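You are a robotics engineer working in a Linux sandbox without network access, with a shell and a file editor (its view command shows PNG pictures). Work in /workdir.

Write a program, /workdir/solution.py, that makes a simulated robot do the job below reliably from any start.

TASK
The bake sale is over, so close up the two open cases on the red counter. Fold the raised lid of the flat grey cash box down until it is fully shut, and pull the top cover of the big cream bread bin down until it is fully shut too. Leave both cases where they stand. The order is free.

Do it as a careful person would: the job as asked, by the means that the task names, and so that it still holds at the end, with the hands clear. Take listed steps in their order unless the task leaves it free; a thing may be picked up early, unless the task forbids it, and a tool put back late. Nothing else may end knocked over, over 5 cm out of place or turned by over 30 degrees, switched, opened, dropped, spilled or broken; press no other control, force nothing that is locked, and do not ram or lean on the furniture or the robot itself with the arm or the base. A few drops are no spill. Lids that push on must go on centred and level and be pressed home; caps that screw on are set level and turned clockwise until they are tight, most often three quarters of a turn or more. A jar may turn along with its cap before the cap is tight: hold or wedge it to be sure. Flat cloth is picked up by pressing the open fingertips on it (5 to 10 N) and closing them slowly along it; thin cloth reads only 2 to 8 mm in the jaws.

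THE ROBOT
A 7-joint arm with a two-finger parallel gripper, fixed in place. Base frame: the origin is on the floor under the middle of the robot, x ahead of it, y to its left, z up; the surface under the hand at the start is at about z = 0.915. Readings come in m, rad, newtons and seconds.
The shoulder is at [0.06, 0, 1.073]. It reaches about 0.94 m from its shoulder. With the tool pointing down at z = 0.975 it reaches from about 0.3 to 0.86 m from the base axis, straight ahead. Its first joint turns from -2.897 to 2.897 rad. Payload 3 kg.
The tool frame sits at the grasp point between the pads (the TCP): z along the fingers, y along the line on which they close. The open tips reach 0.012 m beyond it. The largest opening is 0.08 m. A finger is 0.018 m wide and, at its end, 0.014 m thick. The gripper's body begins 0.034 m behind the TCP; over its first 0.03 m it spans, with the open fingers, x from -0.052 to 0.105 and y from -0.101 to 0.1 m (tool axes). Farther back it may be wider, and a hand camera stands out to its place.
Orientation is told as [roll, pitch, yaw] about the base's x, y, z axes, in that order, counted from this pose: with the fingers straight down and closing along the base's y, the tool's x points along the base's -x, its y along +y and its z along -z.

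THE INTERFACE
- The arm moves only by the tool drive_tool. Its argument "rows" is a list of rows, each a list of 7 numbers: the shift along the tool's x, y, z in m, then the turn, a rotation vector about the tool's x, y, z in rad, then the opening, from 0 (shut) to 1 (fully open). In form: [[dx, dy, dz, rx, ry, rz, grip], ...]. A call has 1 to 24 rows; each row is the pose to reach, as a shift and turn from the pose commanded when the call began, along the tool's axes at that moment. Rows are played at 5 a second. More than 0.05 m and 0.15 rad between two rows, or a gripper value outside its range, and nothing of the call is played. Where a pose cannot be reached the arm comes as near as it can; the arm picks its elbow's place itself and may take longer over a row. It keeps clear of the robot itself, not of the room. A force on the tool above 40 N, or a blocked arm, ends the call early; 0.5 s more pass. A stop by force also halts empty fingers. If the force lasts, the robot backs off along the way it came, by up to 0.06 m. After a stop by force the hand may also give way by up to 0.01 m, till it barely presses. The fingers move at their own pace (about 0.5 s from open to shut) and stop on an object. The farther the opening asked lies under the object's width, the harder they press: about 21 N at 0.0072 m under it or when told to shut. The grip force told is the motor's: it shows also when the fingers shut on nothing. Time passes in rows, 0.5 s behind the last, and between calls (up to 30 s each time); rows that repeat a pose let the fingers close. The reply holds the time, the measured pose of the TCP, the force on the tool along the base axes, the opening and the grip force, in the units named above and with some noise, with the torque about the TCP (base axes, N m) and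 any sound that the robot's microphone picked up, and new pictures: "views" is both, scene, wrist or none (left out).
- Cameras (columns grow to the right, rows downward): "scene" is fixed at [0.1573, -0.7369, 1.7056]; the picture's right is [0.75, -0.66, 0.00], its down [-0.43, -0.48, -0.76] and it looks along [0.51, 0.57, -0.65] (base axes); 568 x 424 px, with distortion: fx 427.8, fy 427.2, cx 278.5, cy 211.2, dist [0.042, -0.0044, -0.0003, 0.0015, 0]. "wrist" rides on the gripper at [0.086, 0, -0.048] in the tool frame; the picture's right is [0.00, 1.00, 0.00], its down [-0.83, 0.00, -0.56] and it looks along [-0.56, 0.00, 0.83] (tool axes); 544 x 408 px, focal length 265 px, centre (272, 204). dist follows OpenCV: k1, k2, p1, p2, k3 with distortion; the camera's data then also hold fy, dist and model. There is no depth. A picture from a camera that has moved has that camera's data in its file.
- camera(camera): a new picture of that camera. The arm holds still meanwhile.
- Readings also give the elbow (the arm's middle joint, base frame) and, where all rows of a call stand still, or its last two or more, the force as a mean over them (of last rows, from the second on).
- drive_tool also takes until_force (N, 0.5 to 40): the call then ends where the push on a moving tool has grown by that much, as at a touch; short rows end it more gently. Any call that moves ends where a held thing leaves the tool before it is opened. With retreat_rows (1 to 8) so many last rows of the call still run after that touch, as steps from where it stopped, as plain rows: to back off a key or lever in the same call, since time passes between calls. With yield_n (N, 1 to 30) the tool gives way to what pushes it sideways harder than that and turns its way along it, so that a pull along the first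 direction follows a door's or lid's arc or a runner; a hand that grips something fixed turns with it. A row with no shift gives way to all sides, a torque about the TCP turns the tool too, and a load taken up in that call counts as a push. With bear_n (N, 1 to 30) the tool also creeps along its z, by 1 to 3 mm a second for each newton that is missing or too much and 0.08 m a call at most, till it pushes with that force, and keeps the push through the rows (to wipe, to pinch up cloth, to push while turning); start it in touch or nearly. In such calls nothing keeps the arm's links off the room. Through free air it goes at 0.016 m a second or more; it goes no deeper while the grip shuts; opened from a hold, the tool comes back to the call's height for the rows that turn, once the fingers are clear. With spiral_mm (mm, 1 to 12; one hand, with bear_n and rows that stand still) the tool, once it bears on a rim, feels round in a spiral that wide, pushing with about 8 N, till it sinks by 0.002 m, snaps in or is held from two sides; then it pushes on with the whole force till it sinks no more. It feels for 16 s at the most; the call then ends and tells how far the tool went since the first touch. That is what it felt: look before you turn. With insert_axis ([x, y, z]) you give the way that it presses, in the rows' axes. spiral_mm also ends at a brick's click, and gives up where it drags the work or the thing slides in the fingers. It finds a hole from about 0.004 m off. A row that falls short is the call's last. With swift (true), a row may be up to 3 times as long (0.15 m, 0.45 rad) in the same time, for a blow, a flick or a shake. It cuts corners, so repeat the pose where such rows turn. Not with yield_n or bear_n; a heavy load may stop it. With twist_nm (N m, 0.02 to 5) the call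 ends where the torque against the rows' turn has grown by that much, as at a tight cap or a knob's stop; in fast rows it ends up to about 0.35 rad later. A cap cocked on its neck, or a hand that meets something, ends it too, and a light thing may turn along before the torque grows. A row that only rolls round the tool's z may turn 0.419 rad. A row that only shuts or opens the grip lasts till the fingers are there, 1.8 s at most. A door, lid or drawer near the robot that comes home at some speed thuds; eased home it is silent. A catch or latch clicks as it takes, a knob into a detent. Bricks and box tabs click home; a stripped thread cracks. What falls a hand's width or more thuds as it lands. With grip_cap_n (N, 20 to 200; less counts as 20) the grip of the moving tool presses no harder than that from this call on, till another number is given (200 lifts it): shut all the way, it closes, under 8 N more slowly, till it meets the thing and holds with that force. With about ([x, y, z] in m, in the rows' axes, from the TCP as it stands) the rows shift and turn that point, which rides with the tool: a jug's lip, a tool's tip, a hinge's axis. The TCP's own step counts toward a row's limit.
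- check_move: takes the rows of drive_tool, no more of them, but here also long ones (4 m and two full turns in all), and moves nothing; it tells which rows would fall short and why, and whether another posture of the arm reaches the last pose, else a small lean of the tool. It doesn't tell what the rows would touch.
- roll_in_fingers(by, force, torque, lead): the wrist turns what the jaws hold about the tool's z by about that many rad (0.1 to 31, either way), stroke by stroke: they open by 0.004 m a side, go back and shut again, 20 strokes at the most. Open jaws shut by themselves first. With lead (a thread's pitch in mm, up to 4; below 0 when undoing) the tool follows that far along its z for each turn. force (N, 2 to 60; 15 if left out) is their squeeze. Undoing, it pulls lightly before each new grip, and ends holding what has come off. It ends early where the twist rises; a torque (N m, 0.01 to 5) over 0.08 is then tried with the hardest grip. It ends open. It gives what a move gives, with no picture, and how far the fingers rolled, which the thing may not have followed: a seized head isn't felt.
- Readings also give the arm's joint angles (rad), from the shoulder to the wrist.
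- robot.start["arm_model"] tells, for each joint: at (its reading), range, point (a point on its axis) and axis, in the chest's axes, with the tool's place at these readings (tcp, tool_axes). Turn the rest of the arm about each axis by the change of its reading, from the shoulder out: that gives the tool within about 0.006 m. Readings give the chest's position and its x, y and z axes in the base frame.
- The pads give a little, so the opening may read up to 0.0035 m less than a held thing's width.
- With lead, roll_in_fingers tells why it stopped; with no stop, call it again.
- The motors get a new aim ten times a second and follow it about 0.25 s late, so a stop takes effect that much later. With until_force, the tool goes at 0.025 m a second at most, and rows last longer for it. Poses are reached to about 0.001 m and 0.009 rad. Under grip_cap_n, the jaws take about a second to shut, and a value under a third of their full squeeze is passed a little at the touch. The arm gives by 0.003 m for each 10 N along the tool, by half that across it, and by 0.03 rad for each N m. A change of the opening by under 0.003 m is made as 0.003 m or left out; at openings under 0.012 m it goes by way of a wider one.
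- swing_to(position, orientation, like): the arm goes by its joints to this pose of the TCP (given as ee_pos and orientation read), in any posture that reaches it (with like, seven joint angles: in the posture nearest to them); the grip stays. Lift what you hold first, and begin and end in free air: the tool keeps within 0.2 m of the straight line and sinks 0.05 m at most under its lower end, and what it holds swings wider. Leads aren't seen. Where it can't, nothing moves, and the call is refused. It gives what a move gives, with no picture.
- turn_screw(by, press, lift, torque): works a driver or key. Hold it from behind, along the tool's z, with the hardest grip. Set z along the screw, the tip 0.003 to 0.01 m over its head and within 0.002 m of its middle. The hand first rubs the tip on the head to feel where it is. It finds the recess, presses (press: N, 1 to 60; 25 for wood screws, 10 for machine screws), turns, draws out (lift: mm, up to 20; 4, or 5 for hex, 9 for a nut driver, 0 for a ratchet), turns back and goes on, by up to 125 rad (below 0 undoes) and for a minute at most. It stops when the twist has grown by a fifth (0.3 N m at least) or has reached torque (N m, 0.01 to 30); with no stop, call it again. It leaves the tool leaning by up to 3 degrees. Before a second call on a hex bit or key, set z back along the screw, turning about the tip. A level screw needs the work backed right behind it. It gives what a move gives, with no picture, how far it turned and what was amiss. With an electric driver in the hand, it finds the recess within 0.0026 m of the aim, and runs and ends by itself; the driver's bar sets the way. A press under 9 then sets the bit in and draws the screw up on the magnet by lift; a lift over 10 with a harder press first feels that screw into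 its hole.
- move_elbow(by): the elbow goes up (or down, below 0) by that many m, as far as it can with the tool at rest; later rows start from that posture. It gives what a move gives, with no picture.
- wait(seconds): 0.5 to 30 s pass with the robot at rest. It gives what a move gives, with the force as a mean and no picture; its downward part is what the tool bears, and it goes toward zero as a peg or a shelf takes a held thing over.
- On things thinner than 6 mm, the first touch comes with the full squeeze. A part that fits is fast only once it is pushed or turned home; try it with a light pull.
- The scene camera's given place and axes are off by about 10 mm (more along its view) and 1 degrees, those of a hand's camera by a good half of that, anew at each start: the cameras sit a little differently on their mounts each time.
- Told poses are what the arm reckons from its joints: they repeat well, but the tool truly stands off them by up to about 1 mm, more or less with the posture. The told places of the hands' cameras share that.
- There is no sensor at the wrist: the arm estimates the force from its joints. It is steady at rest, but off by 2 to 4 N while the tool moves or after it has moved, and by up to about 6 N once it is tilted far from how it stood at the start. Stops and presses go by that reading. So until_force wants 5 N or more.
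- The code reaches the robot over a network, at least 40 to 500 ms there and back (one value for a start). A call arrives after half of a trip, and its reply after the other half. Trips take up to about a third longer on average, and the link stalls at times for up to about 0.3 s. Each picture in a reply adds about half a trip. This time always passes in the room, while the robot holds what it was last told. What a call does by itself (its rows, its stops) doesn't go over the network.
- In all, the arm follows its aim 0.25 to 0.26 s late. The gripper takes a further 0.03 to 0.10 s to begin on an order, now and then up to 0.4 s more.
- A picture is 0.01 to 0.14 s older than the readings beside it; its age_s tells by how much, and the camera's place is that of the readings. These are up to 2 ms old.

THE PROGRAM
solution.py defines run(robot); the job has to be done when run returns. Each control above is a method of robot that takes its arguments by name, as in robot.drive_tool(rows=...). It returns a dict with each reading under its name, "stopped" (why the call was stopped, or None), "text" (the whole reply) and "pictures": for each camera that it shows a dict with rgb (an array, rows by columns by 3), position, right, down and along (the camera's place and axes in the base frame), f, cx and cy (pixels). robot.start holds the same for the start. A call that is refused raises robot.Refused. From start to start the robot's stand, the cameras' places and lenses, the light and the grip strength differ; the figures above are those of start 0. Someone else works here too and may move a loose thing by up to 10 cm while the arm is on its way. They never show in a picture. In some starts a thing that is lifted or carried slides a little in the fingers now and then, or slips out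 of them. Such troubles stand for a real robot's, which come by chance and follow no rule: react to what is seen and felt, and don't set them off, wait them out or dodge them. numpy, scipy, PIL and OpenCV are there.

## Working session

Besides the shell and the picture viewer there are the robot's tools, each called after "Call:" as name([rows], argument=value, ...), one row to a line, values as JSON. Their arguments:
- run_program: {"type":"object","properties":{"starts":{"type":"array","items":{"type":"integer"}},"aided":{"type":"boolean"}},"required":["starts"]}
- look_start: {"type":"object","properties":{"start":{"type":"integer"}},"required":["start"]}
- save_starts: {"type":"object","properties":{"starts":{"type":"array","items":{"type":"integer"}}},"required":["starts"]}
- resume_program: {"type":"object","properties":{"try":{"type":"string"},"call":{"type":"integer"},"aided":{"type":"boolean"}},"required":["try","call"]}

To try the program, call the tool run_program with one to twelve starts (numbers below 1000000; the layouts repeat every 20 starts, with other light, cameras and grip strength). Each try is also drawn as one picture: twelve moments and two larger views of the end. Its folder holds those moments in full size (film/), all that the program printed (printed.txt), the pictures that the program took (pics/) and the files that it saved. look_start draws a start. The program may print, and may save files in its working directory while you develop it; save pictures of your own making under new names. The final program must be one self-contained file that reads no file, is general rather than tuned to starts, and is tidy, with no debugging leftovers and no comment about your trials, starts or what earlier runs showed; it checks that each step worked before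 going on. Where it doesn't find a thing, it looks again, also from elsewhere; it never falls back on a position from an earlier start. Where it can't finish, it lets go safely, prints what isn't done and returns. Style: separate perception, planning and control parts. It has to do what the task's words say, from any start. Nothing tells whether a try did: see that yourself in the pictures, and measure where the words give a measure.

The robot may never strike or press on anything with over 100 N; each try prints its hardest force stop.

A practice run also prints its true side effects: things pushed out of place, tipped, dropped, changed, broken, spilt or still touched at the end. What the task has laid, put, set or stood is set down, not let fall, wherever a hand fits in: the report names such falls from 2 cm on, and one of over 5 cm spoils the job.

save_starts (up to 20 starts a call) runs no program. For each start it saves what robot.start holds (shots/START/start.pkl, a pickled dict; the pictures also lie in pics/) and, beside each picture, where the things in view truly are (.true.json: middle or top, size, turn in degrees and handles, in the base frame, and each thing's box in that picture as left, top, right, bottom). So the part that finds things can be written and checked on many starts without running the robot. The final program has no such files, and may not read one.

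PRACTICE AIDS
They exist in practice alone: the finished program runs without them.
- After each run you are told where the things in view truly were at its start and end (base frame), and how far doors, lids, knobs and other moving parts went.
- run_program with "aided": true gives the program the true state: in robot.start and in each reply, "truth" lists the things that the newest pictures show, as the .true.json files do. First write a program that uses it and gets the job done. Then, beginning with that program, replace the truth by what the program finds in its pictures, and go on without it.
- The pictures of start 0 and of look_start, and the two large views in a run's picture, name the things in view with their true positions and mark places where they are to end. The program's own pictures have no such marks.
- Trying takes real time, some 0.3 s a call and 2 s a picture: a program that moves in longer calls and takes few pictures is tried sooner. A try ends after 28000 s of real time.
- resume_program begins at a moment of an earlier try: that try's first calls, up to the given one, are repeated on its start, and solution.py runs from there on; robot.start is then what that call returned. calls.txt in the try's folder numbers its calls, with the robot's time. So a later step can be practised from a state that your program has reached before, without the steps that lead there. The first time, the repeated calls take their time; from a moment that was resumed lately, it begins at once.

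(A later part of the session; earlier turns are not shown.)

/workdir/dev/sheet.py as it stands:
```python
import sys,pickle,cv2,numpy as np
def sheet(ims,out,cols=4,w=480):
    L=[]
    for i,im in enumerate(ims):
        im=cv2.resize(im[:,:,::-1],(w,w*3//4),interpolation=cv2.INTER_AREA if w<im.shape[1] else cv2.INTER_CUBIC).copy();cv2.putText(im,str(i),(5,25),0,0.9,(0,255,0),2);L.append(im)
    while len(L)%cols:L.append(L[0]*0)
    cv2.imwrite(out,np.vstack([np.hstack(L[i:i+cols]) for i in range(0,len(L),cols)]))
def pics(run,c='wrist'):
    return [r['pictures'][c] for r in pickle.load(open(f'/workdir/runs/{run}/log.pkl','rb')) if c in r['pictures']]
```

Call:
run_program(starts=[1000,2109,3210,4312,5413,6514,7615,8717,9818,10919,12008,13104])

```text
start 1000: the program ran to its end; ended at 89 s after 38 calls; force stops 0; side effects: none; picture: runs/011_start1000/film.png
truly, at the start (base frame, m): donation cash box lid middle [0.827, -0.1, 1.051], turned to 102.9 degrees (shut 0.0, open 105.0); bread bin lid middle [0.744, -0.51, 1.07], turned to 65.0 degrees (shut 0.0, open 78.0)
truly, at the end (base frame, m): donation cash box lid middle [0.698, -0.1, 0.991], turned to -0.0 degrees (shut 0.0, open 105.0); bread bin lid middle [0.584, -0.51, 1.031], turned to -0.0 degrees (shut 0.0, open 78.0); bread bin middle [0.651, -0.51, 1.007], turned -90.0 degrees
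truly, parts that move: donation cash box lid turns from 0 (shut) to 105 (open) degrees: 102.9 at the start, -0 to 102.9 on the way, -0 at the end; bread bin lid turns from 0 (shut) to 78 (open) degrees: 65 at the start, -0 to 65 on the way, -0 at the end; burger sauce bottle flip lid turns from 0 (shut) to 150 (open) degrees: -0 at the start, -0 to -0 on the way, -0 at the end; place card drawer slides from 0 (shut) to 360 (open) mm: 0 at the start, 0 to 0 on the way, 0 at the end; ticket drawer slides from 0 (shut) to 360 (open) mm: 0 at the start, 0 to 0 on the way, 0 at the end
The cash box is shut.
The bread bin is shut.

start 2109: the program ran to its end; ended at 95 s after 38 calls; force stops 0; side effects: none; picture: runs/011_start2109/film.png
truly, at the start (base frame, m): donation cash box lid middle [0.827, -0.1, 1.051], turned to 102.9 degrees (shut 0.0, open 105.0); bread bin lid middle [0.744, -0.51, 1.07], turned to 65.0 degrees (shut 0.0, open 78.0); bread roll middle [0.43, -0.046, 0.949]
truly, at the end (base frame, m): donation cash box lid middle [0.695, -0.1, 0.991], turned to -0.0 degrees (shut 0.0, open 105.0); bread bin lid middle [0.584, -0.51, 1.031], turned to -0.0 degrees (shut 0.0, open 78.0); bread bin middle [0.651, -0.51, 1.007], turned -90.0 degrees
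truly, parts that move: donation cash box lid turns from 0 (shut) to 105 (open) degrees: 102.9 at the start, -0 to 102.9 on the way, -0 at the end; bread bin lid turns from 0 (shut) to 78 (open) degrees: 65 at the start, -0 to 65 on the way, -0 at the end; burger sauce bottle flip lid turns from 0 (shut) to 150 (open) degrees: -0 at the start, -0 to -0 on the way, -0 at the end; place card drawer slides from 0 (shut) to 360 (open) mm: 0 at the start, 0 to 0 on the way, 0 at the end; ticket drawer slides from 0 (shut) to 360 (open) mm: 0 at the start, 0 to 0 on the way, 0 at the end; hall fork drawer slides from 0 (shut) to 360 (open) mm: 0 at the start, 0 to 0 on the way, 0 at the end
The cash box is shut.
The bread bin is shut.

start 3210: the program ran to its end; ended at 103 s after 38 calls; force stops 0; side effects: none; picture: runs/011_start3210/film.png
truly, at the start (base frame, m): donation cash box lid middle [0.0, 0.827, 1.051], turned to 102.9 degrees (shut 0.0, open 105.0); bread bin lid middle [0.41, 0.744, 1.07], turned to 65.0 degrees (shut 0.0, open 78.0); bread bin middle [0.41, 0.651, 1.007], turned 0.0 degrees
truly, at the end (base frame, m): donation cash box lid middle [0.0, 0.697, 0.991], turned to -0.0 degrees (shut 0.0, open 105.0); bread bin lid middle [0.41, 0.584, 1.031], turned to -0.0 degrees (shut 0.0, open 78.0); bread bin middle [0.41, 0.651, 1.007], turned 0.0 degrees
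truly, parts that move: donation cash box lid turns from 0 (shut) to 105 (open) degrees: 102.9 at the start, -0 to 102.9 on the way, -0 at the end; bread bin lid turns from 0 (shut) to 78 (open) degrees: 65 at the start, -0 to 65 on the way, -0 at the end; burger sauce bottle flip lid turns from 0 (shut) to 150 (open) degrees: -0 at the start, -0 to -0 on the way, -0 at the end
The cash box is shut.
The bread bin is shut.

start 4312: the program ran to its end; ended at 90 s after 38 calls; force stops 0; side effects: none; picture: runs/011_start4312/film.png
truly, at the start (base frame, m): donation cash box lid middle [0.827, -0.1, 1.051], turned to 102.9 degrees (shut 0.0, open 105.0); bread bin lid middle [0.744, -0.51, 1.07], turned to 65.0 degrees (shut 0.0, open 78.0); bread roll middle [0.43, -0.046, 0.949]; bread roll middle [0.43, 0.046, 0.949]; dinner plate middle [0.43, 0.0, 0.928], turned 180.0 degrees; burger sauce bottle flip lid middle [0.71, 0.13, 1.115], turned to -0.0 degrees (shut 0.0, open 150.0); donation cash box middle [0.7, -0.1, 0.941], turned -90.0 degrees
truly, at the end (base frame, m): donation cash box lid middle [0.699, -0.1, 0.991], turned to -0.0 degrees (shut 0.0, open 105.0); bread bin lid middle [0.584, -0.51, 1.031], turned to -0.0 degrees (shut 0.0, open 78.0); bread bin middle [0.651, -0.51, 1.007], turned -90.0 degrees
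truly, parts that move: donation cash box lid turns from 0 (shut) to 105 (open) degrees: 102.9 at the start, -0 to 102.9 on the way, -0 at the end; bread bin lid turns from 0 (shut) to 78 (open) degrees: 65 at the start, -0 to 65 on the way, -0 at the end; burger sauce bottle flip lid turns from 0 (shut) to 150 (open) degrees: -0 at the start, -0 to -0 on the way, -0 at the end; place card drawer slides from 0 (shut) to 360 (open) mm: 0 at the start, 0 to 0 on the way, 0 at the end; ticket drawer slides from 0 (shut) to 360 (open) mm: 0 at the start, 0 to 0 on the way, 0 at the end; hall fork drawer slides from 0 (shut) to 360 (open) mm: 0 at the start, 0 to 0 on the way, 0 at the end
The cash box is shut.
The bread bin is shut.

start 5413: the program ran to its end; ended at 83 s after 38 calls; force stops 0; side effects: none; picture: runs/011_start5413/film.png
truly, at the start (base frame, m): donation cash box lid middle [0.0, 0.827, 1.051], turned to 102.9 degrees (shut 0.0, open 105.0); bread bin lid middle [0.41, 0.744, 1.07], turned to 65.0 degrees (shut 0.0, open 78.0)
truly, at the end (base frame, m): donation cash box lid middle [0.0, 0.699, 0.991], turned to -0.0 degrees (shut 0.0, open 105.0); bread bin lid middle [0.41, 0.584, 1.031], turned to -0.0 degrees (shut 0.0, open 78.0); bread bin middle [0.41, 0.651, 1.007], turned 0.0 degrees
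truly, parts that move: donation cash box lid turns from 0 (shut) to 105 (open) degrees: 102.9 at the start, -0 to 102.9 on the way, -0 at the end; bread bin lid turns from 0 (shut) to 78 (open) degrees: 65 at the start, -0 to 65 on the way, -0 at the end; burger sauce bottle flip lid turns from 0 (shut) to 150 (open) degrees: -0 at the start, -0 to -0 on the way, -0 at the end
The cash box is shut.
The bread bin is shut.

start 6514: the program ran to its end; ended at 82 s after 38 calls; force stops 0; side effects: none; picture: runs/011_start6514/film.png
truly, at the start (base frame, m): donation cash box lid middle [0.62, 0.55, 1.051], turned to 102.9 degrees (shut 0.0, open 105.0); bread bin lid middle [0.851, 0.201, 1.07], turned to 65.0 degrees (shut 0.0, open 78.0); bread roll middle [0.301, 0.307, 0.949]; burger sauce bottle flip lid middle [0.375, 0.629, 1.115], turned to -0.0 degrees (shut 0.0, open 150.0); bread roll middle [0.236, 0.372, 0.949]; dinner plate middle [0.269, 0.339, 0.928], turned -135.0 degrees; donation cash box middle [0.53, 0.46, 0.941], turned -45.0 degrees
truly, at the end (base frame, m): donation cash box lid middle [0.53, 0.459, 0.991], turned to -0.0 degrees (shut 0.0, open 105.0); bread bin lid middle [0.738, 0.088, 1.031], turned to -0.0 degrees (shut 0.0, open 78.0); bread bin middle [0.785, 0.135, 1.007], turned -45.0 degrees; hall fork drawer middle [0.675, 0.025, 0.759], slid to 0.0 (shut 0.0, open 0.36)
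truly, parts that move: donation cash box lid turns from 0 (shut) to 105 (open) degrees: 102.9 at the start, -0 to 102.9 on the way, -0 at the end; bread bin lid turns from 0 (shut) to 78 (open) degrees: 65 at the start, -0 to 65 on the way, -0 at the end; burger sauce bottle flip lid turns from 0 (shut) to 150 (open) degrees: -0 at the start, -0 to -0 on the way, -0 at the end; place card drawer slides from 0 (shut) to 360 (open) mm: 0 at the start, 0 to 0 on the way, 0 at the end; ticket drawer slides from 0 (shut) to 360 (open) mm: 0 at the start, 0 to 0 on the way, 0 at the end; hall fork drawer slides from 0 (shut) to 360 (open) mm: 0 at the start, 0 to 0 on the way, 0 at the end
The cash box is shut.
The bread bin is shut.

start 7615: the program ran to its end; ended at 91 s after 38 calls; force stops 0; side effects: none; picture: runs/011_start7615/film.png
truly, at the start (base frame, m): donation cash box lid middle [0.0, 0.827, 1.051], turned to 102.9 degrees (shut 0.0, open 105.0); bread bin lid middle [0.41, 0.744, 1.07], turned to 65.0 degrees (shut 0.0, open 78.0)
truly, at the end (base frame, m): donation cash box lid middle [0.0, 0.698, 0.991], turned to -0.0 degrees (shut 0.0, open 105.0); bread bin lid middle [0.41, 0.584, 1.031], turned to -0.0 degrees (shut 0.0, open 78.0); bread bin middle [0.41, 0.651, 1.007], turned 0.0 degrees
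truly, parts that move: donation cash box lid turns from 0 (shut) to 105 (open) degrees: 102.9 at the start, -0 to 102.9 on the way, -0 at the end; bread bin lid turns from 0 (shut) to 78 (open) degrees: 65 at the start, -0 to 65 on the way, -0 at the end; burger sauce bottle flip lid turns from 0 (shut) to 150 (open) degrees: -0 at the start, -0 to -0 on the way, -0 at the end
The cash box is shut.
The bread bin is shut.

start 8717: the program ran to its end; ended at 85 s after 38 calls; force stops 0; side effects: none; picture: runs/011_start8717/film.png
truly, at the start (base frame, m): donation cash box lid middle [0.62, 0.55, 1.051], turned to 102.9 degrees (shut 0.0, open 105.0); bread bin lid middle [0.851, 0.201, 1.07], turned to 65.0 degrees (shut 0.0, open 78.0); bread roll middle [0.301, 0.307, 0.949]
truly, at the end (base frame, m): donation cash box lid middle [0.53, 0.459, 0.991], turned to -0.0 degrees (shut 0.0, open 105.0); bread bin lid middle [0.738, 0.088, 1.031], turned to -0.0 degrees (shut 0.0, open 78.0); bread bin middle [0.785, 0.135, 1.007], turned -45.0 degrees
truly, parts that move: donation cash box lid turns from 0 (shut) to 105 (open) degrees: 102.9 at the start, -0 to 102.9 on the way, -0 at the end; bread bin lid turns from 0 (shut) to 78 (open) degrees: 65 at the start, -0 to 65 on the way, -0 at the end; burger sauce bottle flip lid turns from 0 (shut) to 150 (open) degrees: -0 at the start, -0 to -0 on the way, -0 at the end; place card drawer slides from 0 (shut) to 360 (open) mm: 0 at the start, 0 to 0 on the way, 0 at the end; ticket drawer slides from 0 (shut) to 360 (open) mm: 0 at the start, 0 to 0 on the way, 0 at the end; hall fork drawer slides from 0 (shut) to 360 (open) mm: 0 at the start, 0 to 0 on the way, 0 at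 the end
The cash box is shut.
The bread bin is shut.

start 9818: the program ran to its end; ended at 90 s after 38 calls; force stops 0; side effects: none; picture: runs/011_start9818/film.png
truly, at the start (base frame, m): donation cash box lid middle [0.62, 0.55, 1.051], turned to 102.9 degrees (shut 0.0, open 105.0); bread bin lid middle [0.851, 0.201, 1.07], turned to 65.0 degrees (shut 0.0, open 78.0)
truly, at the end (base frame, m): donation cash box lid middle [0.529, 0.459, 0.991], turned to -0.0 degrees (shut 0.0, open 105.0); bread bin lid middle [0.738, 0.088, 1.031], turned to -0.0 degrees (shut 0.0, open 78.0); bread bin middle [0.785, 0.135, 1.007], turned -45.0 degrees
truly, parts that move: donation cash box lid turns from 0 (shut) to 105 (open) degrees: 102.9 at the start, -0 to 102.9 on the way, -0 at the end; bread bin lid turns from 0 (shut) to 78 (open) degrees: 65 at the start, -0 to 65.1 on the way, -0 at the end; burger sauce bottle flip lid turns from 0 (shut) to 150 (open) degrees: -0 at the start, -0 to -0 on the way, -0 at the end
The cash box is shut.
The bread bin is shut.

start 10919: the program ran to its end; ended at 81 s after 38 calls; force stops 0; side effects: none; picture: runs/011_start10919/film.png
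truly, at the start (base frame, m): donation cash box lid middle [0.62, 0.55, 1.051], turned to 102.9 degrees (shut 0.0, open 105.0); bread bin lid middle [0.851, 0.201, 1.07], turned to 65.0 degrees (shut 0.0, open 78.0); bread roll middle [0.236, 0.372, 0.949]; bread roll middle [0.301, 0.307, 0.949]; burger sauce bottle flip lid middle [0.375, 0.629, 1.115], turned to -0.0 degrees (shut 0.0, open 150.0); dinner plate middle [0.269, 0.339, 0.928], turned -135.0 degrees; lid middle [0.304, 0.728, 1.125], turned -45.0 degrees; burger sauce bottle middle [0.375, 0.629, 1.013], turned -45.0 degrees
truly, at the end (base frame, m): donation cash box lid middle [0.53, 0.46, 0.991], turned to -0.0 degrees (shut 0.0, open 105.0); bread bin lid middle [0.738, 0.088, 1.031], turned to -0.0 degrees (shut 0.0, open 78.0); bread bin middle [0.785, 0.135, 1.007], turned -45.0 degrees; hall fork drawer middle [0.675, 0.025, 0.759], slid to 0.0 (shut 0.0, open 0.36)
truly, parts that move: donation cash box lid turns from 0 (shut) to 105 (open) degrees: 102.9 at the start, -0 to 102.9 on the way, -0 at the end; bread bin lid turns from 0 (shut) to 78 (open) degrees: 65 at the start, -0 to 65 on the way, -0 at the end; burger sauce bottle flip lid turns from 0 (shut) to 150 (open) degrees: -0 at the start, -0 to -0 on the way, -0 at the end; place card drawer slides from 0 (shut) to 360 (open) mm: 0 at the start, 0 to 0 on the way, 0 at the end; ticket drawer slides from 0 (shut) to 360 (open) mm: 0 at the start, 0 to 0 on the way, 0 at the end; hall fork drawer slides from 0 (shut) to 360 (open) mm: 0 at the start, 0 to 0 on the way, 0 at the end
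The cash box is shut.
The bread bin is shut.

start 12008: the program ran to its end; ended at 85 s after 38 calls; force stops 0; side effects: none; picture: runs/011_start12008/film.png
truly, at the start (base frame, m): donation cash box lid middle [0.62, 0.55, 1.051], turned to 102.9 degrees (shut 0.0, open 105.0); bread bin lid middle [0.851, 0.201, 1.07], turned to 65.0 degrees (shut 0.0, open 78.0)
truly, at the end (base frame, m): donation cash box lid middle [0.53, 0.459, 0.991], turned to -0.0 degrees (shut 0.0, open 105.0); bread bin lid middle [0.738, 0.088, 1.031], turned to -0.0 degrees (shut 0.0, open 78.0); bread bin middle [0.785, 0.135, 1.007], turned -45.0 degrees; hall fork drawer middle [0.675, 0.025, 0.759], slid to 0.0 (shut 0.0, open 0.36)
truly, parts that move: donation cash box lid turns from 0 (shut) to 105 (open) degrees: 102.9 at the start, -0 to 102.9 on the way, -0 at the end; bread bin lid turns from 0 (shut) to 78 (open) degrees: 65 at the start, -0 to 65.1 on the way, -0 at the end; burger sauce bottle flip lid turns from 0 (shut) to 150 (open) degrees: -0 at the start, -0 to -0 on the way, -0 at the end; hall fork drawer slides from 0 (shut) to 360 (open) mm: 0 at the start, 0 to 0 on the way, 0 at the end; hall spoon drawer slides from 0 (shut) to 360 (open) mm: 0 at the start, 0 to 0 on the way, 0 at the end
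The cash box is shut.
The bread bin is shut.

start 13104: the program ran to its end; ended at 84 s after 38 calls; force stops 0; side effects: none; picture: runs/011_start13104/film.png
truly, at the start (base frame, m): donation cash box lid middle [0.827, 0.0, 1.051], turned to 102.9 degrees (shut 0.0, open 105.0); bread bin lid middle [0.744, -0.41, 1.07], turned to 65.0 degrees (shut 0.0, open 78.0); bread roll middle [0.43, 0.054, 0.949]; bread roll middle [0.43, 0.146, 0.949]
truly, at the end (base frame, m): donation cash box lid middle [0.7, 0.0, 0.991], turned to -0.0 degrees (shut 0.0, open 105.0); bread bin lid middle [0.584, -0.41, 1.031], turned to -0.0 degrees (shut 0.0, open 78.0); bread bin middle [0.651, -0.41, 1.007], turned -90.0 degrees; hall fork drawer middle [0.495, -0.41, 0.759], slid to 0.0 (shut 0.0, open 0.36)
truly, parts that move: donation cash box lid turns from 0 (shut) to 105 (open) degrees: 102.9 at the start, -0 to 102.9 on the way, -0 at the end; bread bin lid turns from 0 (shut) to 78 (open) degrees: 65 at the start, -0 to 65 on the way, -0 at the end; burger sauce bottle flip lid turns from 0 (shut) to 150 (open) degrees: -0 at the start, -0 to -0 on the way, -0 at the end; hall fork drawer slides from 0 (shut) to 360 (open) mm: 0 at the start, 0 to 0 on the way, 0 at the end; hall spoon drawer slides from 0 (shut) to 360 (open) mm: 0 at the start, 0 to 0 on the way, 0 at the end
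The cash box is shut.
The bread bin is shut.
```

View /workdir/runs/011_start2109/film.png

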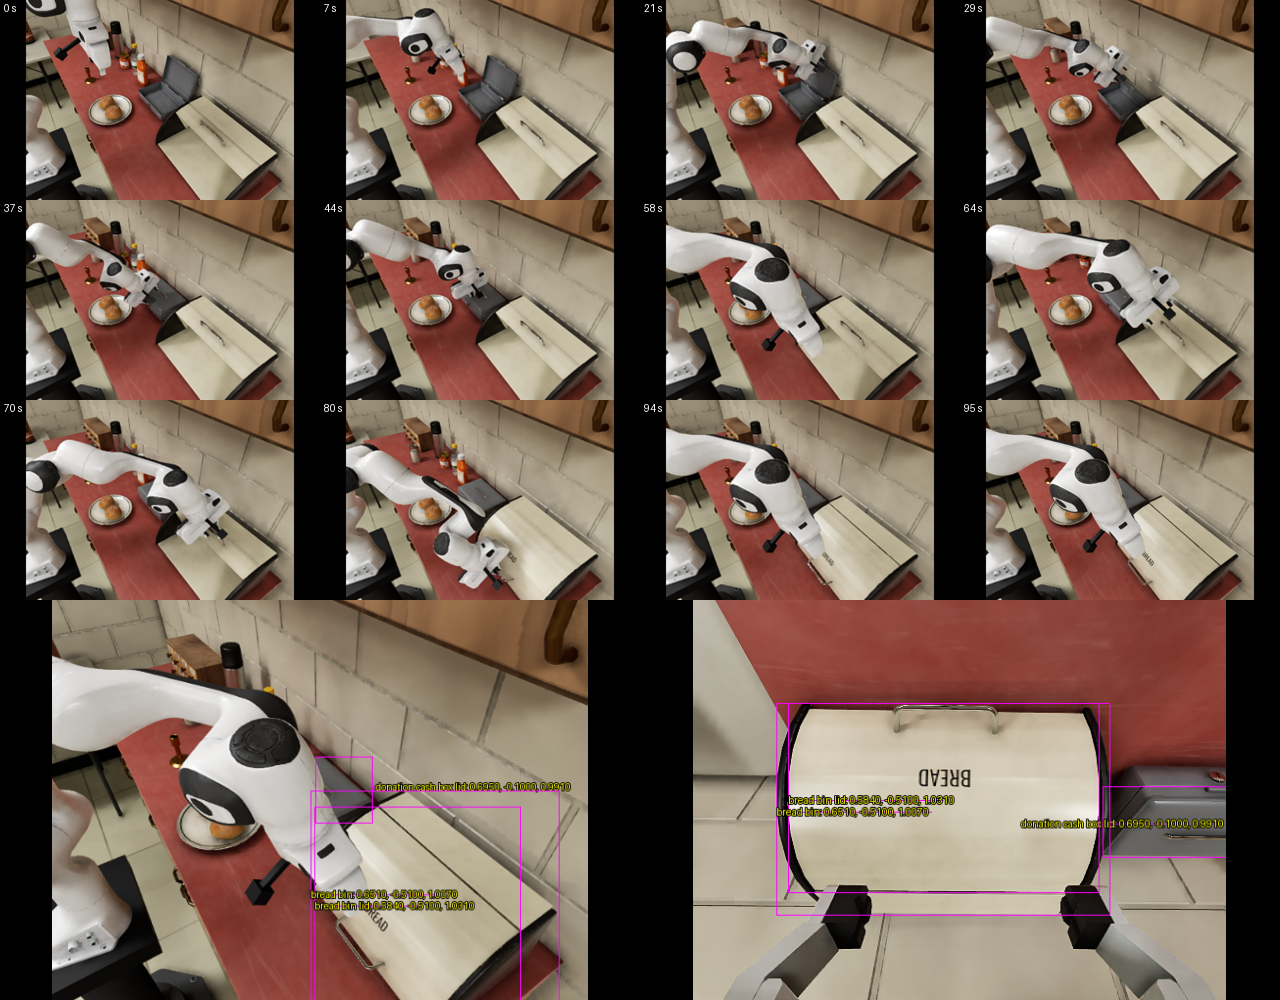

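```bash
cd /workdir/dev; python3 - <<'E'
import glob,cv2
from sheet import sheet
ims=[]
for d in sorted(glob.glob('../runs/011_*')):
    w=sorted(glob.glob(d+'/pics/*wrist.png'));ims+=[cv2.imread(w[i])[:,:,::-1] for i in(7,-1)]
sheet(ims,'/tmp/a.png',6,280)
E
cut -c1-150 ../runs/011_start2109/calls.txt | sed -n 10,16p; grep -il thud ../runs/011_*/calls.txt | wc -l; cmp ../solution.py ../runs/011_start2109/solution.py && echo same
```

```text
10 17.6 s camera
11 20.7 s drive_tool
12 23.7 s drive_tool
13 29.3 s drive_tool
14 29.6 s camera
15 37.1 s drive_tool
16 38.5 s drive_tool
0
same
```

View /tmp/a.png

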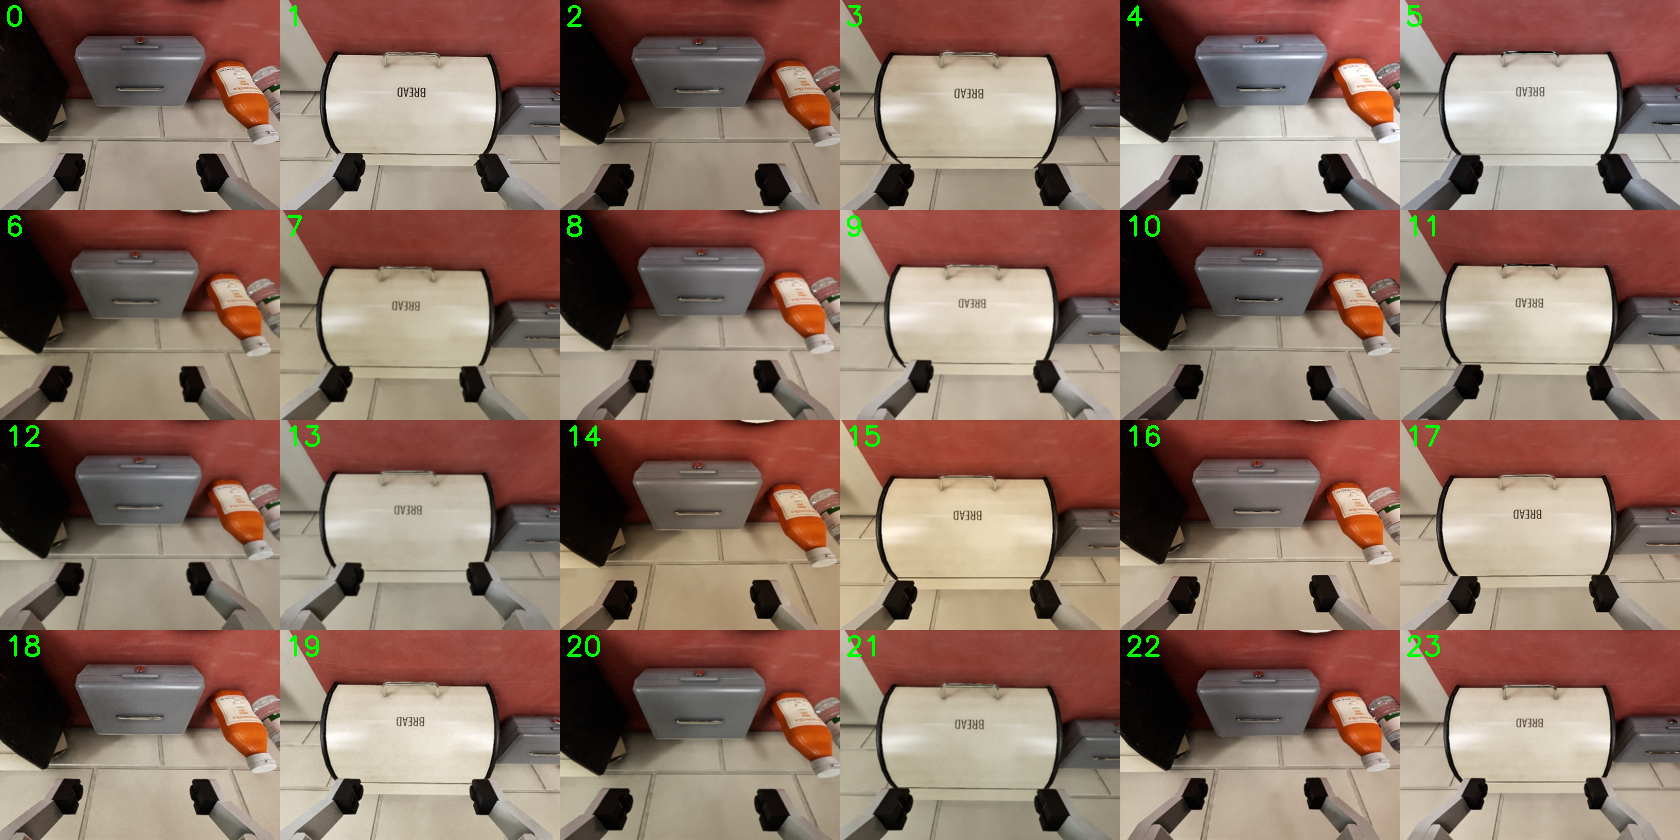

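Call:
run_program(starts=[104721,230582,357143,481965,512346,648207,777771,803456,924689,999990,55555,314164])

```text
start 104721: the program ran to its end; ended at 94 s after 38 calls; force stops 0; side effects: none; picture: runs/012_start104721/film.png
truly, at the start (base frame, m): donation cash box lid middle [0.0, 0.827, 1.051], turned to 102.9 degrees (shut 0.0, open 105.0); bread bin lid middle [0.41, 0.744, 1.07], turned to 65.0 degrees (shut 0.0, open 78.0); bread roll middle [-0.054, 0.43, 0.949]; dinner plate middle [-0.1, 0.43, 0.928], turned -90.0 degrees; bread roll middle [-0.146, 0.43, 0.949]; donation cash box middle [0.0, 0.7, 0.941], turned 0.0 degrees
truly, at the end (base frame, m): donation cash box lid middle [0.0, 0.7, 0.991], turned to -0.0 degrees (shut 0.0, open 105.0); bread bin lid middle [0.41, 0.584, 1.031], turned to -0.0 degrees (shut 0.0, open 78.0); bread bin middle [0.41, 0.65, 1.007], turned 0.0 degrees
truly, parts that move: donation cash box lid turns from 0 (shut) to 105 (open) degrees: 102.9 at the start, -0 to 102.9 on the way, -0 at the end; bread bin lid turns from 0 (shut) to 78 (open) degrees: 65 at the start, -0 to 65.1 on the way, -0 at the end; place card drawer slides from 0 (shut) to 360 (open) mm: 0 at the start, 0 to 0 on the way, 0 at the end; burger sauce bottle flip lid turns from 0 (shut) to 150 (open) degrees: -0 at the start, -0 to -0 on the way, -0 at the end; ticket drawer slides from 0 (shut) to 360 (open) mm: 0 at the start, 0 to 0 on the way, 0 at the end
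The cash box is shut.
The bread bin is shut.

start 230582: the program ran to its end; ended at 90 s after 38 calls; force stops 0; side effects: none; picture: runs/012_start230582/film.png
truly, at the start (base frame, m): donation cash box lid middle [0.62, 0.55, 1.051], turned to 102.9 degrees (shut 0.0, open 105.0); bread bin lid middle [0.851, 0.201, 1.07], turned to 65.0 degrees (shut 0.0, open 78.0)
truly, at the end (base frame, m): donation cash box lid middle [0.53, 0.46, 0.991], turned to -0.0 degrees (shut 0.0, open 105.0); bread bin lid middle [0.738, 0.088, 1.031], turned to -0.0 degrees (shut 0.0, open 78.0); bread bin middle [0.785, 0.135, 1.007], turned -45.0 degrees; hall fork drawer middle [0.675, 0.025, 0.759], slid to 0.0 (shut 0.0, open 0.36)
truly, parts that move: donation cash box lid turns from 0 (shut) to 105 (open) degrees: 102.9 at the start, -0 to 102.9 on the way, -0 at the end; bread bin lid turns from 0 (shut) to 78 (open) degrees: 65 at the start, -0 to 65 on the way, -0 at the end; burger sauce bottle flip lid turns from 0 (shut) to 150 (open) degrees: -0 at the start, -0 to -0 on the way, -0 at the end; place card drawer slides from 0 (shut) to 360 (open) mm: 0 at the start, 0 to 0 on the way, 0 at the end; hall fork drawer slides from 0 (shut) to 360 (open) mm: 0 at the start, 0 to 0 on the way, 0 at the end; hall spoon drawer slides from 0 (shut) to 360 (open) mm: 0 at the start, 0 to 0 on the way, 0 at the end
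The cash box is shut.
The bread bin is shut.

start 357143: the program ran to its end; ended at 90 s after 38 calls; force stops 0; side effects: none; picture: runs/012_start357143/film.png
truly, at the start (base frame, m): donation cash box lid middle [0.827, -0.1, 1.051], turned to 102.9 degrees (shut 0.0, open 105.0); bread bin lid middle [0.744, -0.51, 1.07], turned to 65.0 degrees (shut 0.0, open 78.0)
truly, at the end (base frame, m): donation cash box lid middle [0.698, -0.1, 0.991], turned to -0.0 degrees (shut 0.0, open 105.0); bread bin lid middle [0.584, -0.51, 1.031], turned to -0.0 degrees (shut 0.0, open 78.0); bread bin middle [0.651, -0.51, 1.007], turned -90.0 degrees
truly, parts that move: donation cash box lid turns from 0 (shut) to 105 (open) degrees: 102.9 at the start, -0 to 102.9 on the way, -0 at the end; bread bin lid turns from 0 (shut) to 78 (open) degrees: 65 at the start, -0 to 65 on the way, -0 at the end; burger sauce bottle flip lid turns from 0 (shut) to 150 (open) degrees: -0 at the start, -0 to -0 on the way, -0 at the end; place card drawer slides from 0 (shut) to 360 (open) mm: 0 at the start, 0 to 0 on the way, 0 at the end; hall fork drawer slides from 0 (shut) to 360 (open) mm: 0 at the start, 0 to 0 on the way, 0 at the end; hall spoon drawer slides from 0 (shut) to 360 (open) mm: 0 at the start, 0 to 0 on the way, 0 at the end
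The cash box is shut.
The bread bin is shut.

start 481965: the program ran to its end; ended at 89 s after 38 calls; force stops 0; side effects: none; picture: runs/012_start481965/film.png
truly, at the start (base frame, m): donation cash box lid middle [0.62, 0.55, 1.051], turned to 102.9 degrees (shut 0.0, open 105.0); bread bin lid middle [0.851, 0.201, 1.07], turned to 65.0 degrees (shut 0.0, open 78.0); bread roll middle [0.301, 0.307, 0.949]; bread roll middle [0.236, 0.372, 0.949]; burger sauce bottle flip lid middle [0.375, 0.629, 1.115], turned to -0.0 degrees (shut 0.0, open 150.0); dinner plate middle [0.269, 0.339, 0.928], turned -135.0 degrees
truly, at the end (base frame, m): donation cash box lid middle [0.529, 0.458, 0.991], turned to -0.0 degrees (shut 0.0, open 105.0); bread bin lid middle [0.738, 0.088, 1.031], turned to -0.0 degrees (shut 0.0, open 78.0); bread bin middle [0.785, 0.135, 1.007], turned -45.0 degrees; hall fork drawer middle [0.675, 0.025, 0.759], slid to 0.0 (shut 0.0, open 0.36)
truly, parts that move: donation cash box lid turns from 0 (shut) to 105 (open) degrees: 102.9 at the start, -0 to 102.9 on the way, -0 at the end; bread bin lid turns from 0 (shut) to 78 (open) degrees: 65 at the start, -0 to 65 on the way, -0 at the end; burger sauce bottle flip lid turns from 0 (shut) to 150 (open) degrees: -0 at the start, -0 to -0 on the way, -0 at the end; place card drawer slides from 0 (shut) to 360 (open) mm: 0 at the start, 0 to 0 on the way, 0 at the end; ticket drawer slides from 0 (shut) to 360 (open) mm: 0 at the start, 0 to 0 on the way, 0 at the end; hall fork drawer slides from 0 (shut) to 360 (open) mm: 0 at the start, 0 to 0 on the way, 0 at the end; hall spoon drawer slides from 0 (shut) to 360 (open) mm: 0 at the start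, 0 to 0 on the way, 0 at the end
The cash box is shut.
The bread bin is shut.

start 512346: the program ran to its end; ended at 84 s after 38 calls; force stops 0; side effects: none; picture: runs/012_start512346/film.png
truly, at the start (base frame, m): donation cash box lid middle [0.827, -0.1, 1.051], turned to 102.9 degrees (shut 0.0, open 105.0); bread bin lid middle [0.744, -0.51, 1.07], turned to 65.0 degrees (shut 0.0, open 78.0); bread roll middle [0.43, -0.047, 0.949]; bread roll middle [0.43, 0.046, 0.949]; dinner plate middle [0.43, 0.0, 0.928], turned 180.0 degrees; burger sauce bottle flip lid middle [0.71, 0.13, 1.115], turned to -0.0 degrees (shut 0.0, open 150.0)
truly, at the end (base frame, m): donation cash box lid middle [0.699, -0.1, 0.991], turned to -0.0 degrees (shut 0.0, open 105.0); bread bin lid middle [0.584, -0.51, 1.031], turned to -0.0 degrees (shut 0.0, open 78.0); bread bin middle [0.65, -0.51, 1.007], turned -90.0 degrees
truly, parts that move: donation cash box lid turns from 0 (shut) to 105 (open) degrees: 102.9 at the start, -0 to 102.9 on the way, -0 at the end; bread bin lid turns from 0 (shut) to 78 (open) degrees: 65 at the start, -0 to 65 on the way, -0 at the end; burger sauce bottle flip lid turns from 0 (shut) to 150 (open) degrees: -0 at the start, -0 to -0 on the way, -0 at the end; place card drawer slides from 0 (shut) to 360 (open) mm: 0 at the start, 0 to 0 on the way, 0 at the end; ticket drawer slides from 0 (shut) to 360 (open) mm: 0 at the start, 0 to 0 on the way, 0 at the end; hall fork drawer slides from 0 (shut) to 360 (open) mm: 0 at the start, 0 to 0 on the way, 0 at the end
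The cash box is shut.
The bread bin is shut.

start 648207: the program ran to its end; ended at 98 s after 38 calls; force stops 0; side effects: none; picture: runs/012_start648207/film.png
truly, at the start (base frame, m): donation cash box lid middle [0.0, 0.827, 1.051], turned to 102.9 degrees (shut 0.0, open 105.0); bread bin lid middle [0.41, 0.744, 1.07], turned to 65.0 degrees (shut 0.0, open 78.0)
truly, at the end (base frame, m): donation cash box lid middle [0.0, 0.698, 0.991], turned to -0.0 degrees (shut 0.0, open 105.0); bread bin lid middle [0.41, 0.584, 1.031], turned to -0.0 degrees (shut 0.0, open 78.0); bread bin middle [0.41, 0.651, 1.007], turned 0.0 degrees
truly, parts that move: donation cash box lid turns from 0 (shut) to 105 (open) degrees: 102.9 at the start, -0 to 102.9 on the way, -0 at the end; bread bin lid turns from 0 (shut) to 78 (open) degrees: 65 at the start, -0 to 65 on the way, -0 at the end; burger sauce bottle flip lid turns from 0 (shut) to 150 (open) degrees: -0 at the start, -0 to -0 on the way, -0 at the end; place card drawer slides from 0 (shut) to 360 (open) mm: 0 at the start, 0 to 0 on the way, 0 at the end; ticket drawer slides from 0 (shut) to 360 (open) mm: 0 at the start, 0 to 0 on the way, 0 at the end
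The cash box is shut.
The bread bin is shut.

start 777771: the program ran to its end; ended at 86 s after 38 calls; force stops 0; side effects: none; picture: runs/012_start777771/film.png
truly, at the start (base frame, m): donation cash box lid middle [0.62, 0.55, 1.051], turned to 102.9 degrees (shut 0.0, open 105.0); bread bin lid middle [0.851, 0.201, 1.07], turned to 65.0 degrees (shut 0.0, open 78.0); bread bin middle [0.785, 0.135, 1.007], turned -45.0 degrees
truly, at the end (base frame, m): donation cash box lid middle [0.53, 0.459, 0.991], turned to -0.0 degrees (shut 0.0, open 105.0); bread bin lid middle [0.738, 0.088, 1.031], turned to -0.0 degrees (shut 0.0, open 78.0); bread bin middle [0.785, 0.135, 1.007], turned -45.0 degrees; hall fork drawer middle [0.675, 0.025, 0.759], slid to 0.0 (shut 0.0, open 0.36)
truly, parts that move: donation cash box lid turns from 0 (shut) to 105 (open) degrees: 102.9 at the start, -0 to 102.9 on the way, -0 at the end; bread bin lid turns from 0 (shut) to 78 (open) degrees: 65 at the start, -0 to 65 on the way, -0 at the end; burger sauce bottle flip lid turns from 0 (shut) to 150 (open) degrees: -0 at the start, -0 to -0 on the way, -0 at the end; hall fork drawer slides from 0 (shut) to 360 (open) mm: 0 at the start, 0 to 0 on the way, 0 at the end; hall spoon drawer slides from 0 (shut) to 360 (open) mm: 0 at the start, 0 to 0 on the way, 0 at the end
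The cash box is shut.
The bread bin is shut.

start 803456: the program ran to its end; ended at 85 s after 38 calls; force stops 0; side effects: none; picture: runs/012_start803456/film.png
truly, at the start (base frame, m): donation cash box lid middle [0.62, 0.55, 1.051], turned to 102.9 degrees (shut 0.0, open 105.0); bread bin lid middle [0.851, 0.201, 1.07], turned to 65.0 degrees (shut 0.0, open 78.0)
truly, at the end (base frame, m): donation cash box lid middle [0.53, 0.459, 0.991], turned to -0.0 degrees (shut 0.0, open 105.0); bread bin lid middle [0.738, 0.088, 1.031], turned to -0.0 degrees (shut 0.0, open 78.0); bread bin middle [0.785, 0.135, 1.007], turned -45.0 degrees
truly, parts that move: donation cash box lid turns from 0 (shut) to 105 (open) degrees: 102.9 at the start, -0 to 102.9 on the way, -0 at the end; bread bin lid turns from 0 (shut) to 78 (open) degrees: 65 at the start, -0 to 65.2 on the way, -0 at the end; burger sauce bottle flip lid turns from 0 (shut) to 150 (open) degrees: -0 at the start, -0 to -0 on the way, -0 at the end
The cash box is shut.
The bread bin is shut.

start 924689: the program ran to its end; ended at 91 s after 38 calls; force stops 0; side effects: none; picture: runs/012_start924689/film.png
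truly, at the start (base frame, m): donation cash box lid middle [0.827, -0.1, 1.051], turned to 102.9 degrees (shut 0.0, open 105.0); bread bin lid middle [0.744, -0.51, 1.07], turned to 65.0 degrees (shut 0.0, open 78.0)
truly, at the end (base frame, m): donation cash box lid middle [0.699, -0.1, 0.991], turned to -0.0 degrees (shut 0.0, open 105.0); bread bin lid middle [0.584, -0.51, 1.031], turned to -0.0 degrees (shut 0.0, open 78.0); bread bin middle [0.65, -0.51, 1.007], turned -90.0 degrees
truly, parts that move: donation cash box lid turns from 0 (shut) to 105 (open) degrees: 102.9 at the start, -0 to 102.9 on the way, -0 at the end; bread bin lid turns from 0 (shut) to 78 (open) degrees: 65 at the start, -0 to 65 on the way, -0 at the end; burger sauce bottle flip lid turns from 0 (shut) to 150 (open) degrees: -0 at the start, -0 to -0 on the way, -0 at the end; place card drawer slides from 0 (shut) to 360 (open) mm: 0 at the start, 0 to 0 on the way, 0 at the end; ticket drawer slides from 0 (shut) to 360 (open) mm: 0 at the start, 0 to 0 on the way, 0 at the end
The cash box is shut.
The bread bin is shut.

start 999990: the program ran to its end; ended at 84 s after 38 calls; force stops 0; side effects: none; picture: runs/012_start999990/film.png
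truly, at the start (base frame, m): donation cash box lid middle [0.0, 0.827, 1.051], turned to 102.9 degrees (shut 0.0, open 105.0); bread bin lid middle [0.41, 0.744, 1.07], turned to 65.0 degrees (shut 0.0, open 78.0)
truly, at the end (base frame, m): donation cash box lid middle [0.0, 0.699, 0.991], turned to -0.0 degrees (shut 0.0, open 105.0); bread bin lid middle [0.41, 0.584, 1.031], turned to -0.0 degrees (shut 0.0, open 78.0); bread bin middle [0.41, 0.65, 1.007], turned 0.0 degrees
truly, parts that move: donation cash box lid turns from 0 (shut) to 105 (open) degrees: 102.9 at the start, -0 to 102.9 on the way, -0 at the end; bread bin lid turns from 0 (shut) to 78 (open) degrees: 65 at the start, -0 to 65.4 on the way, -0 at the end; burger sauce bottle flip lid turns from 0 (shut) to 150 (open) degrees: -0 at the start, -0 to -0 on the way, -0 at the end
The cash box is shut.
The bread bin is shut.

start 55555: the program ran to its end; ended at 92 s after 38 calls; force stops 0; side effects: none; picture: runs/012_start55555/film.png
truly, at the start (base frame, m): donation cash box lid middle [0.0, 0.827, 1.051], turned to 102.9 degrees (shut 0.0, open 105.0); bread bin lid middle [0.41, 0.744, 1.07], turned to 65.0 degrees (shut 0.0, open 78.0)
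truly, at the end (base frame, m): donation cash box lid middle [0.0, 0.7, 0.991], turned to -0.0 degrees (shut 0.0, open 105.0); bread bin lid middle [0.41, 0.584, 1.031], turned to -0.0 degrees (shut 0.0, open 78.0); bread bin middle [0.41, 0.651, 1.007], turned 0.0 degrees
truly, parts that move: donation cash box lid turns from 0 (shut) to 105 (open) degrees: 102.9 at the start, -0 to 102.9 on the way, -0 at the end; bread bin lid turns from 0 (shut) to 78 (open) degrees: 65 at the start, -0 to 65 on the way, -0 at the end; burger sauce bottle flip lid turns from 0 (shut) to 150 (open) degrees: -0 at the start, -0 to -0 on the way, -0 at the end
The cash box is shut.
The bread bin is shut.

start 314164: the program ran to its end; ended at 91 s after 38 calls; force stops 0; side effects: none; picture: runs/012_start314164/film.png
truly, at the start (base frame, m): donation cash box lid middle [0.827, 0.0, 1.051], turned to 102.9 degrees (shut 0.0, open 105.0); bread bin lid middle [0.744, -0.41, 1.07], turned to 65.0 degrees (shut 0.0, open 78.0); bread bin middle [0.651, -0.41, 1.007], turned -90.0 degrees; bread roll middle [0.43, 0.054, 0.949]
truly, at the end (base frame, m): donation cash box lid middle [0.7, 0.0, 0.991], turned to -0.0 degrees (shut 0.0, open 105.0); bread bin lid middle [0.584, -0.41, 1.031], turned to -0.0 degrees (shut 0.0, open 78.0); bread bin middle [0.65, -0.41, 1.007], turned -90.0 degrees; hall fork drawer middle [0.495, -0.41, 0.759], slid to 0.0 (shut 0.0, open 0.36)
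truly, parts that move: donation cash box lid turns from 0 (shut) to 105 (open) degrees: 102.9 at the start, -0 to 102.9 on the way, -0 at the end; bread bin lid turns from 0 (shut) to 78 (open) degrees: 65 at the start, -0 to 65.4 on the way, -0 at the end; burger sauce bottle flip lid turns from 0 (shut) to 150 (open) degrees: -0 at the start, -0 to -0 on the way, -0 at the end; place card drawer slides from 0 (shut) to 360 (open) mm: 0 at the start, 0 to 0 on the way, 0 at the end; hall fork drawer slides from 0 (shut) to 360 (open) mm: 0 at the start, 0 to 0 on the way, 0 at the end; hall spoon drawer slides from 0 (shut) to 360 (open) mm: 0 at the start, 0 to 0 on the way, 0 at the end
The cash box is shut.
The bread bin is shut.
```

```bash
cd /workdir && wc -l solution.py && cmp solution.py dev/perc.py && echo same && python3 -c "import ast;ast.parse(open('solution.py').read());print('parses')" && ls runs | tail -30
```

```text
858 solution.py
same
parses
010_start1
010_start2
010_start3
010_start4
010_start5
010_start6
011_start1000
011_start10919
011_start12008
011_start13104
011_start2109
011_start3210
011_start4312
011_start5413
011_start6514
011_start7615
011_start8717
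011_start9818
012_start104721
012_start230582
012_start314164
012_start357143
012_start481965
012_start512346
012_start55555
012_start648207
012_start777771
012_start803456
012_start924689
012_start999990
```

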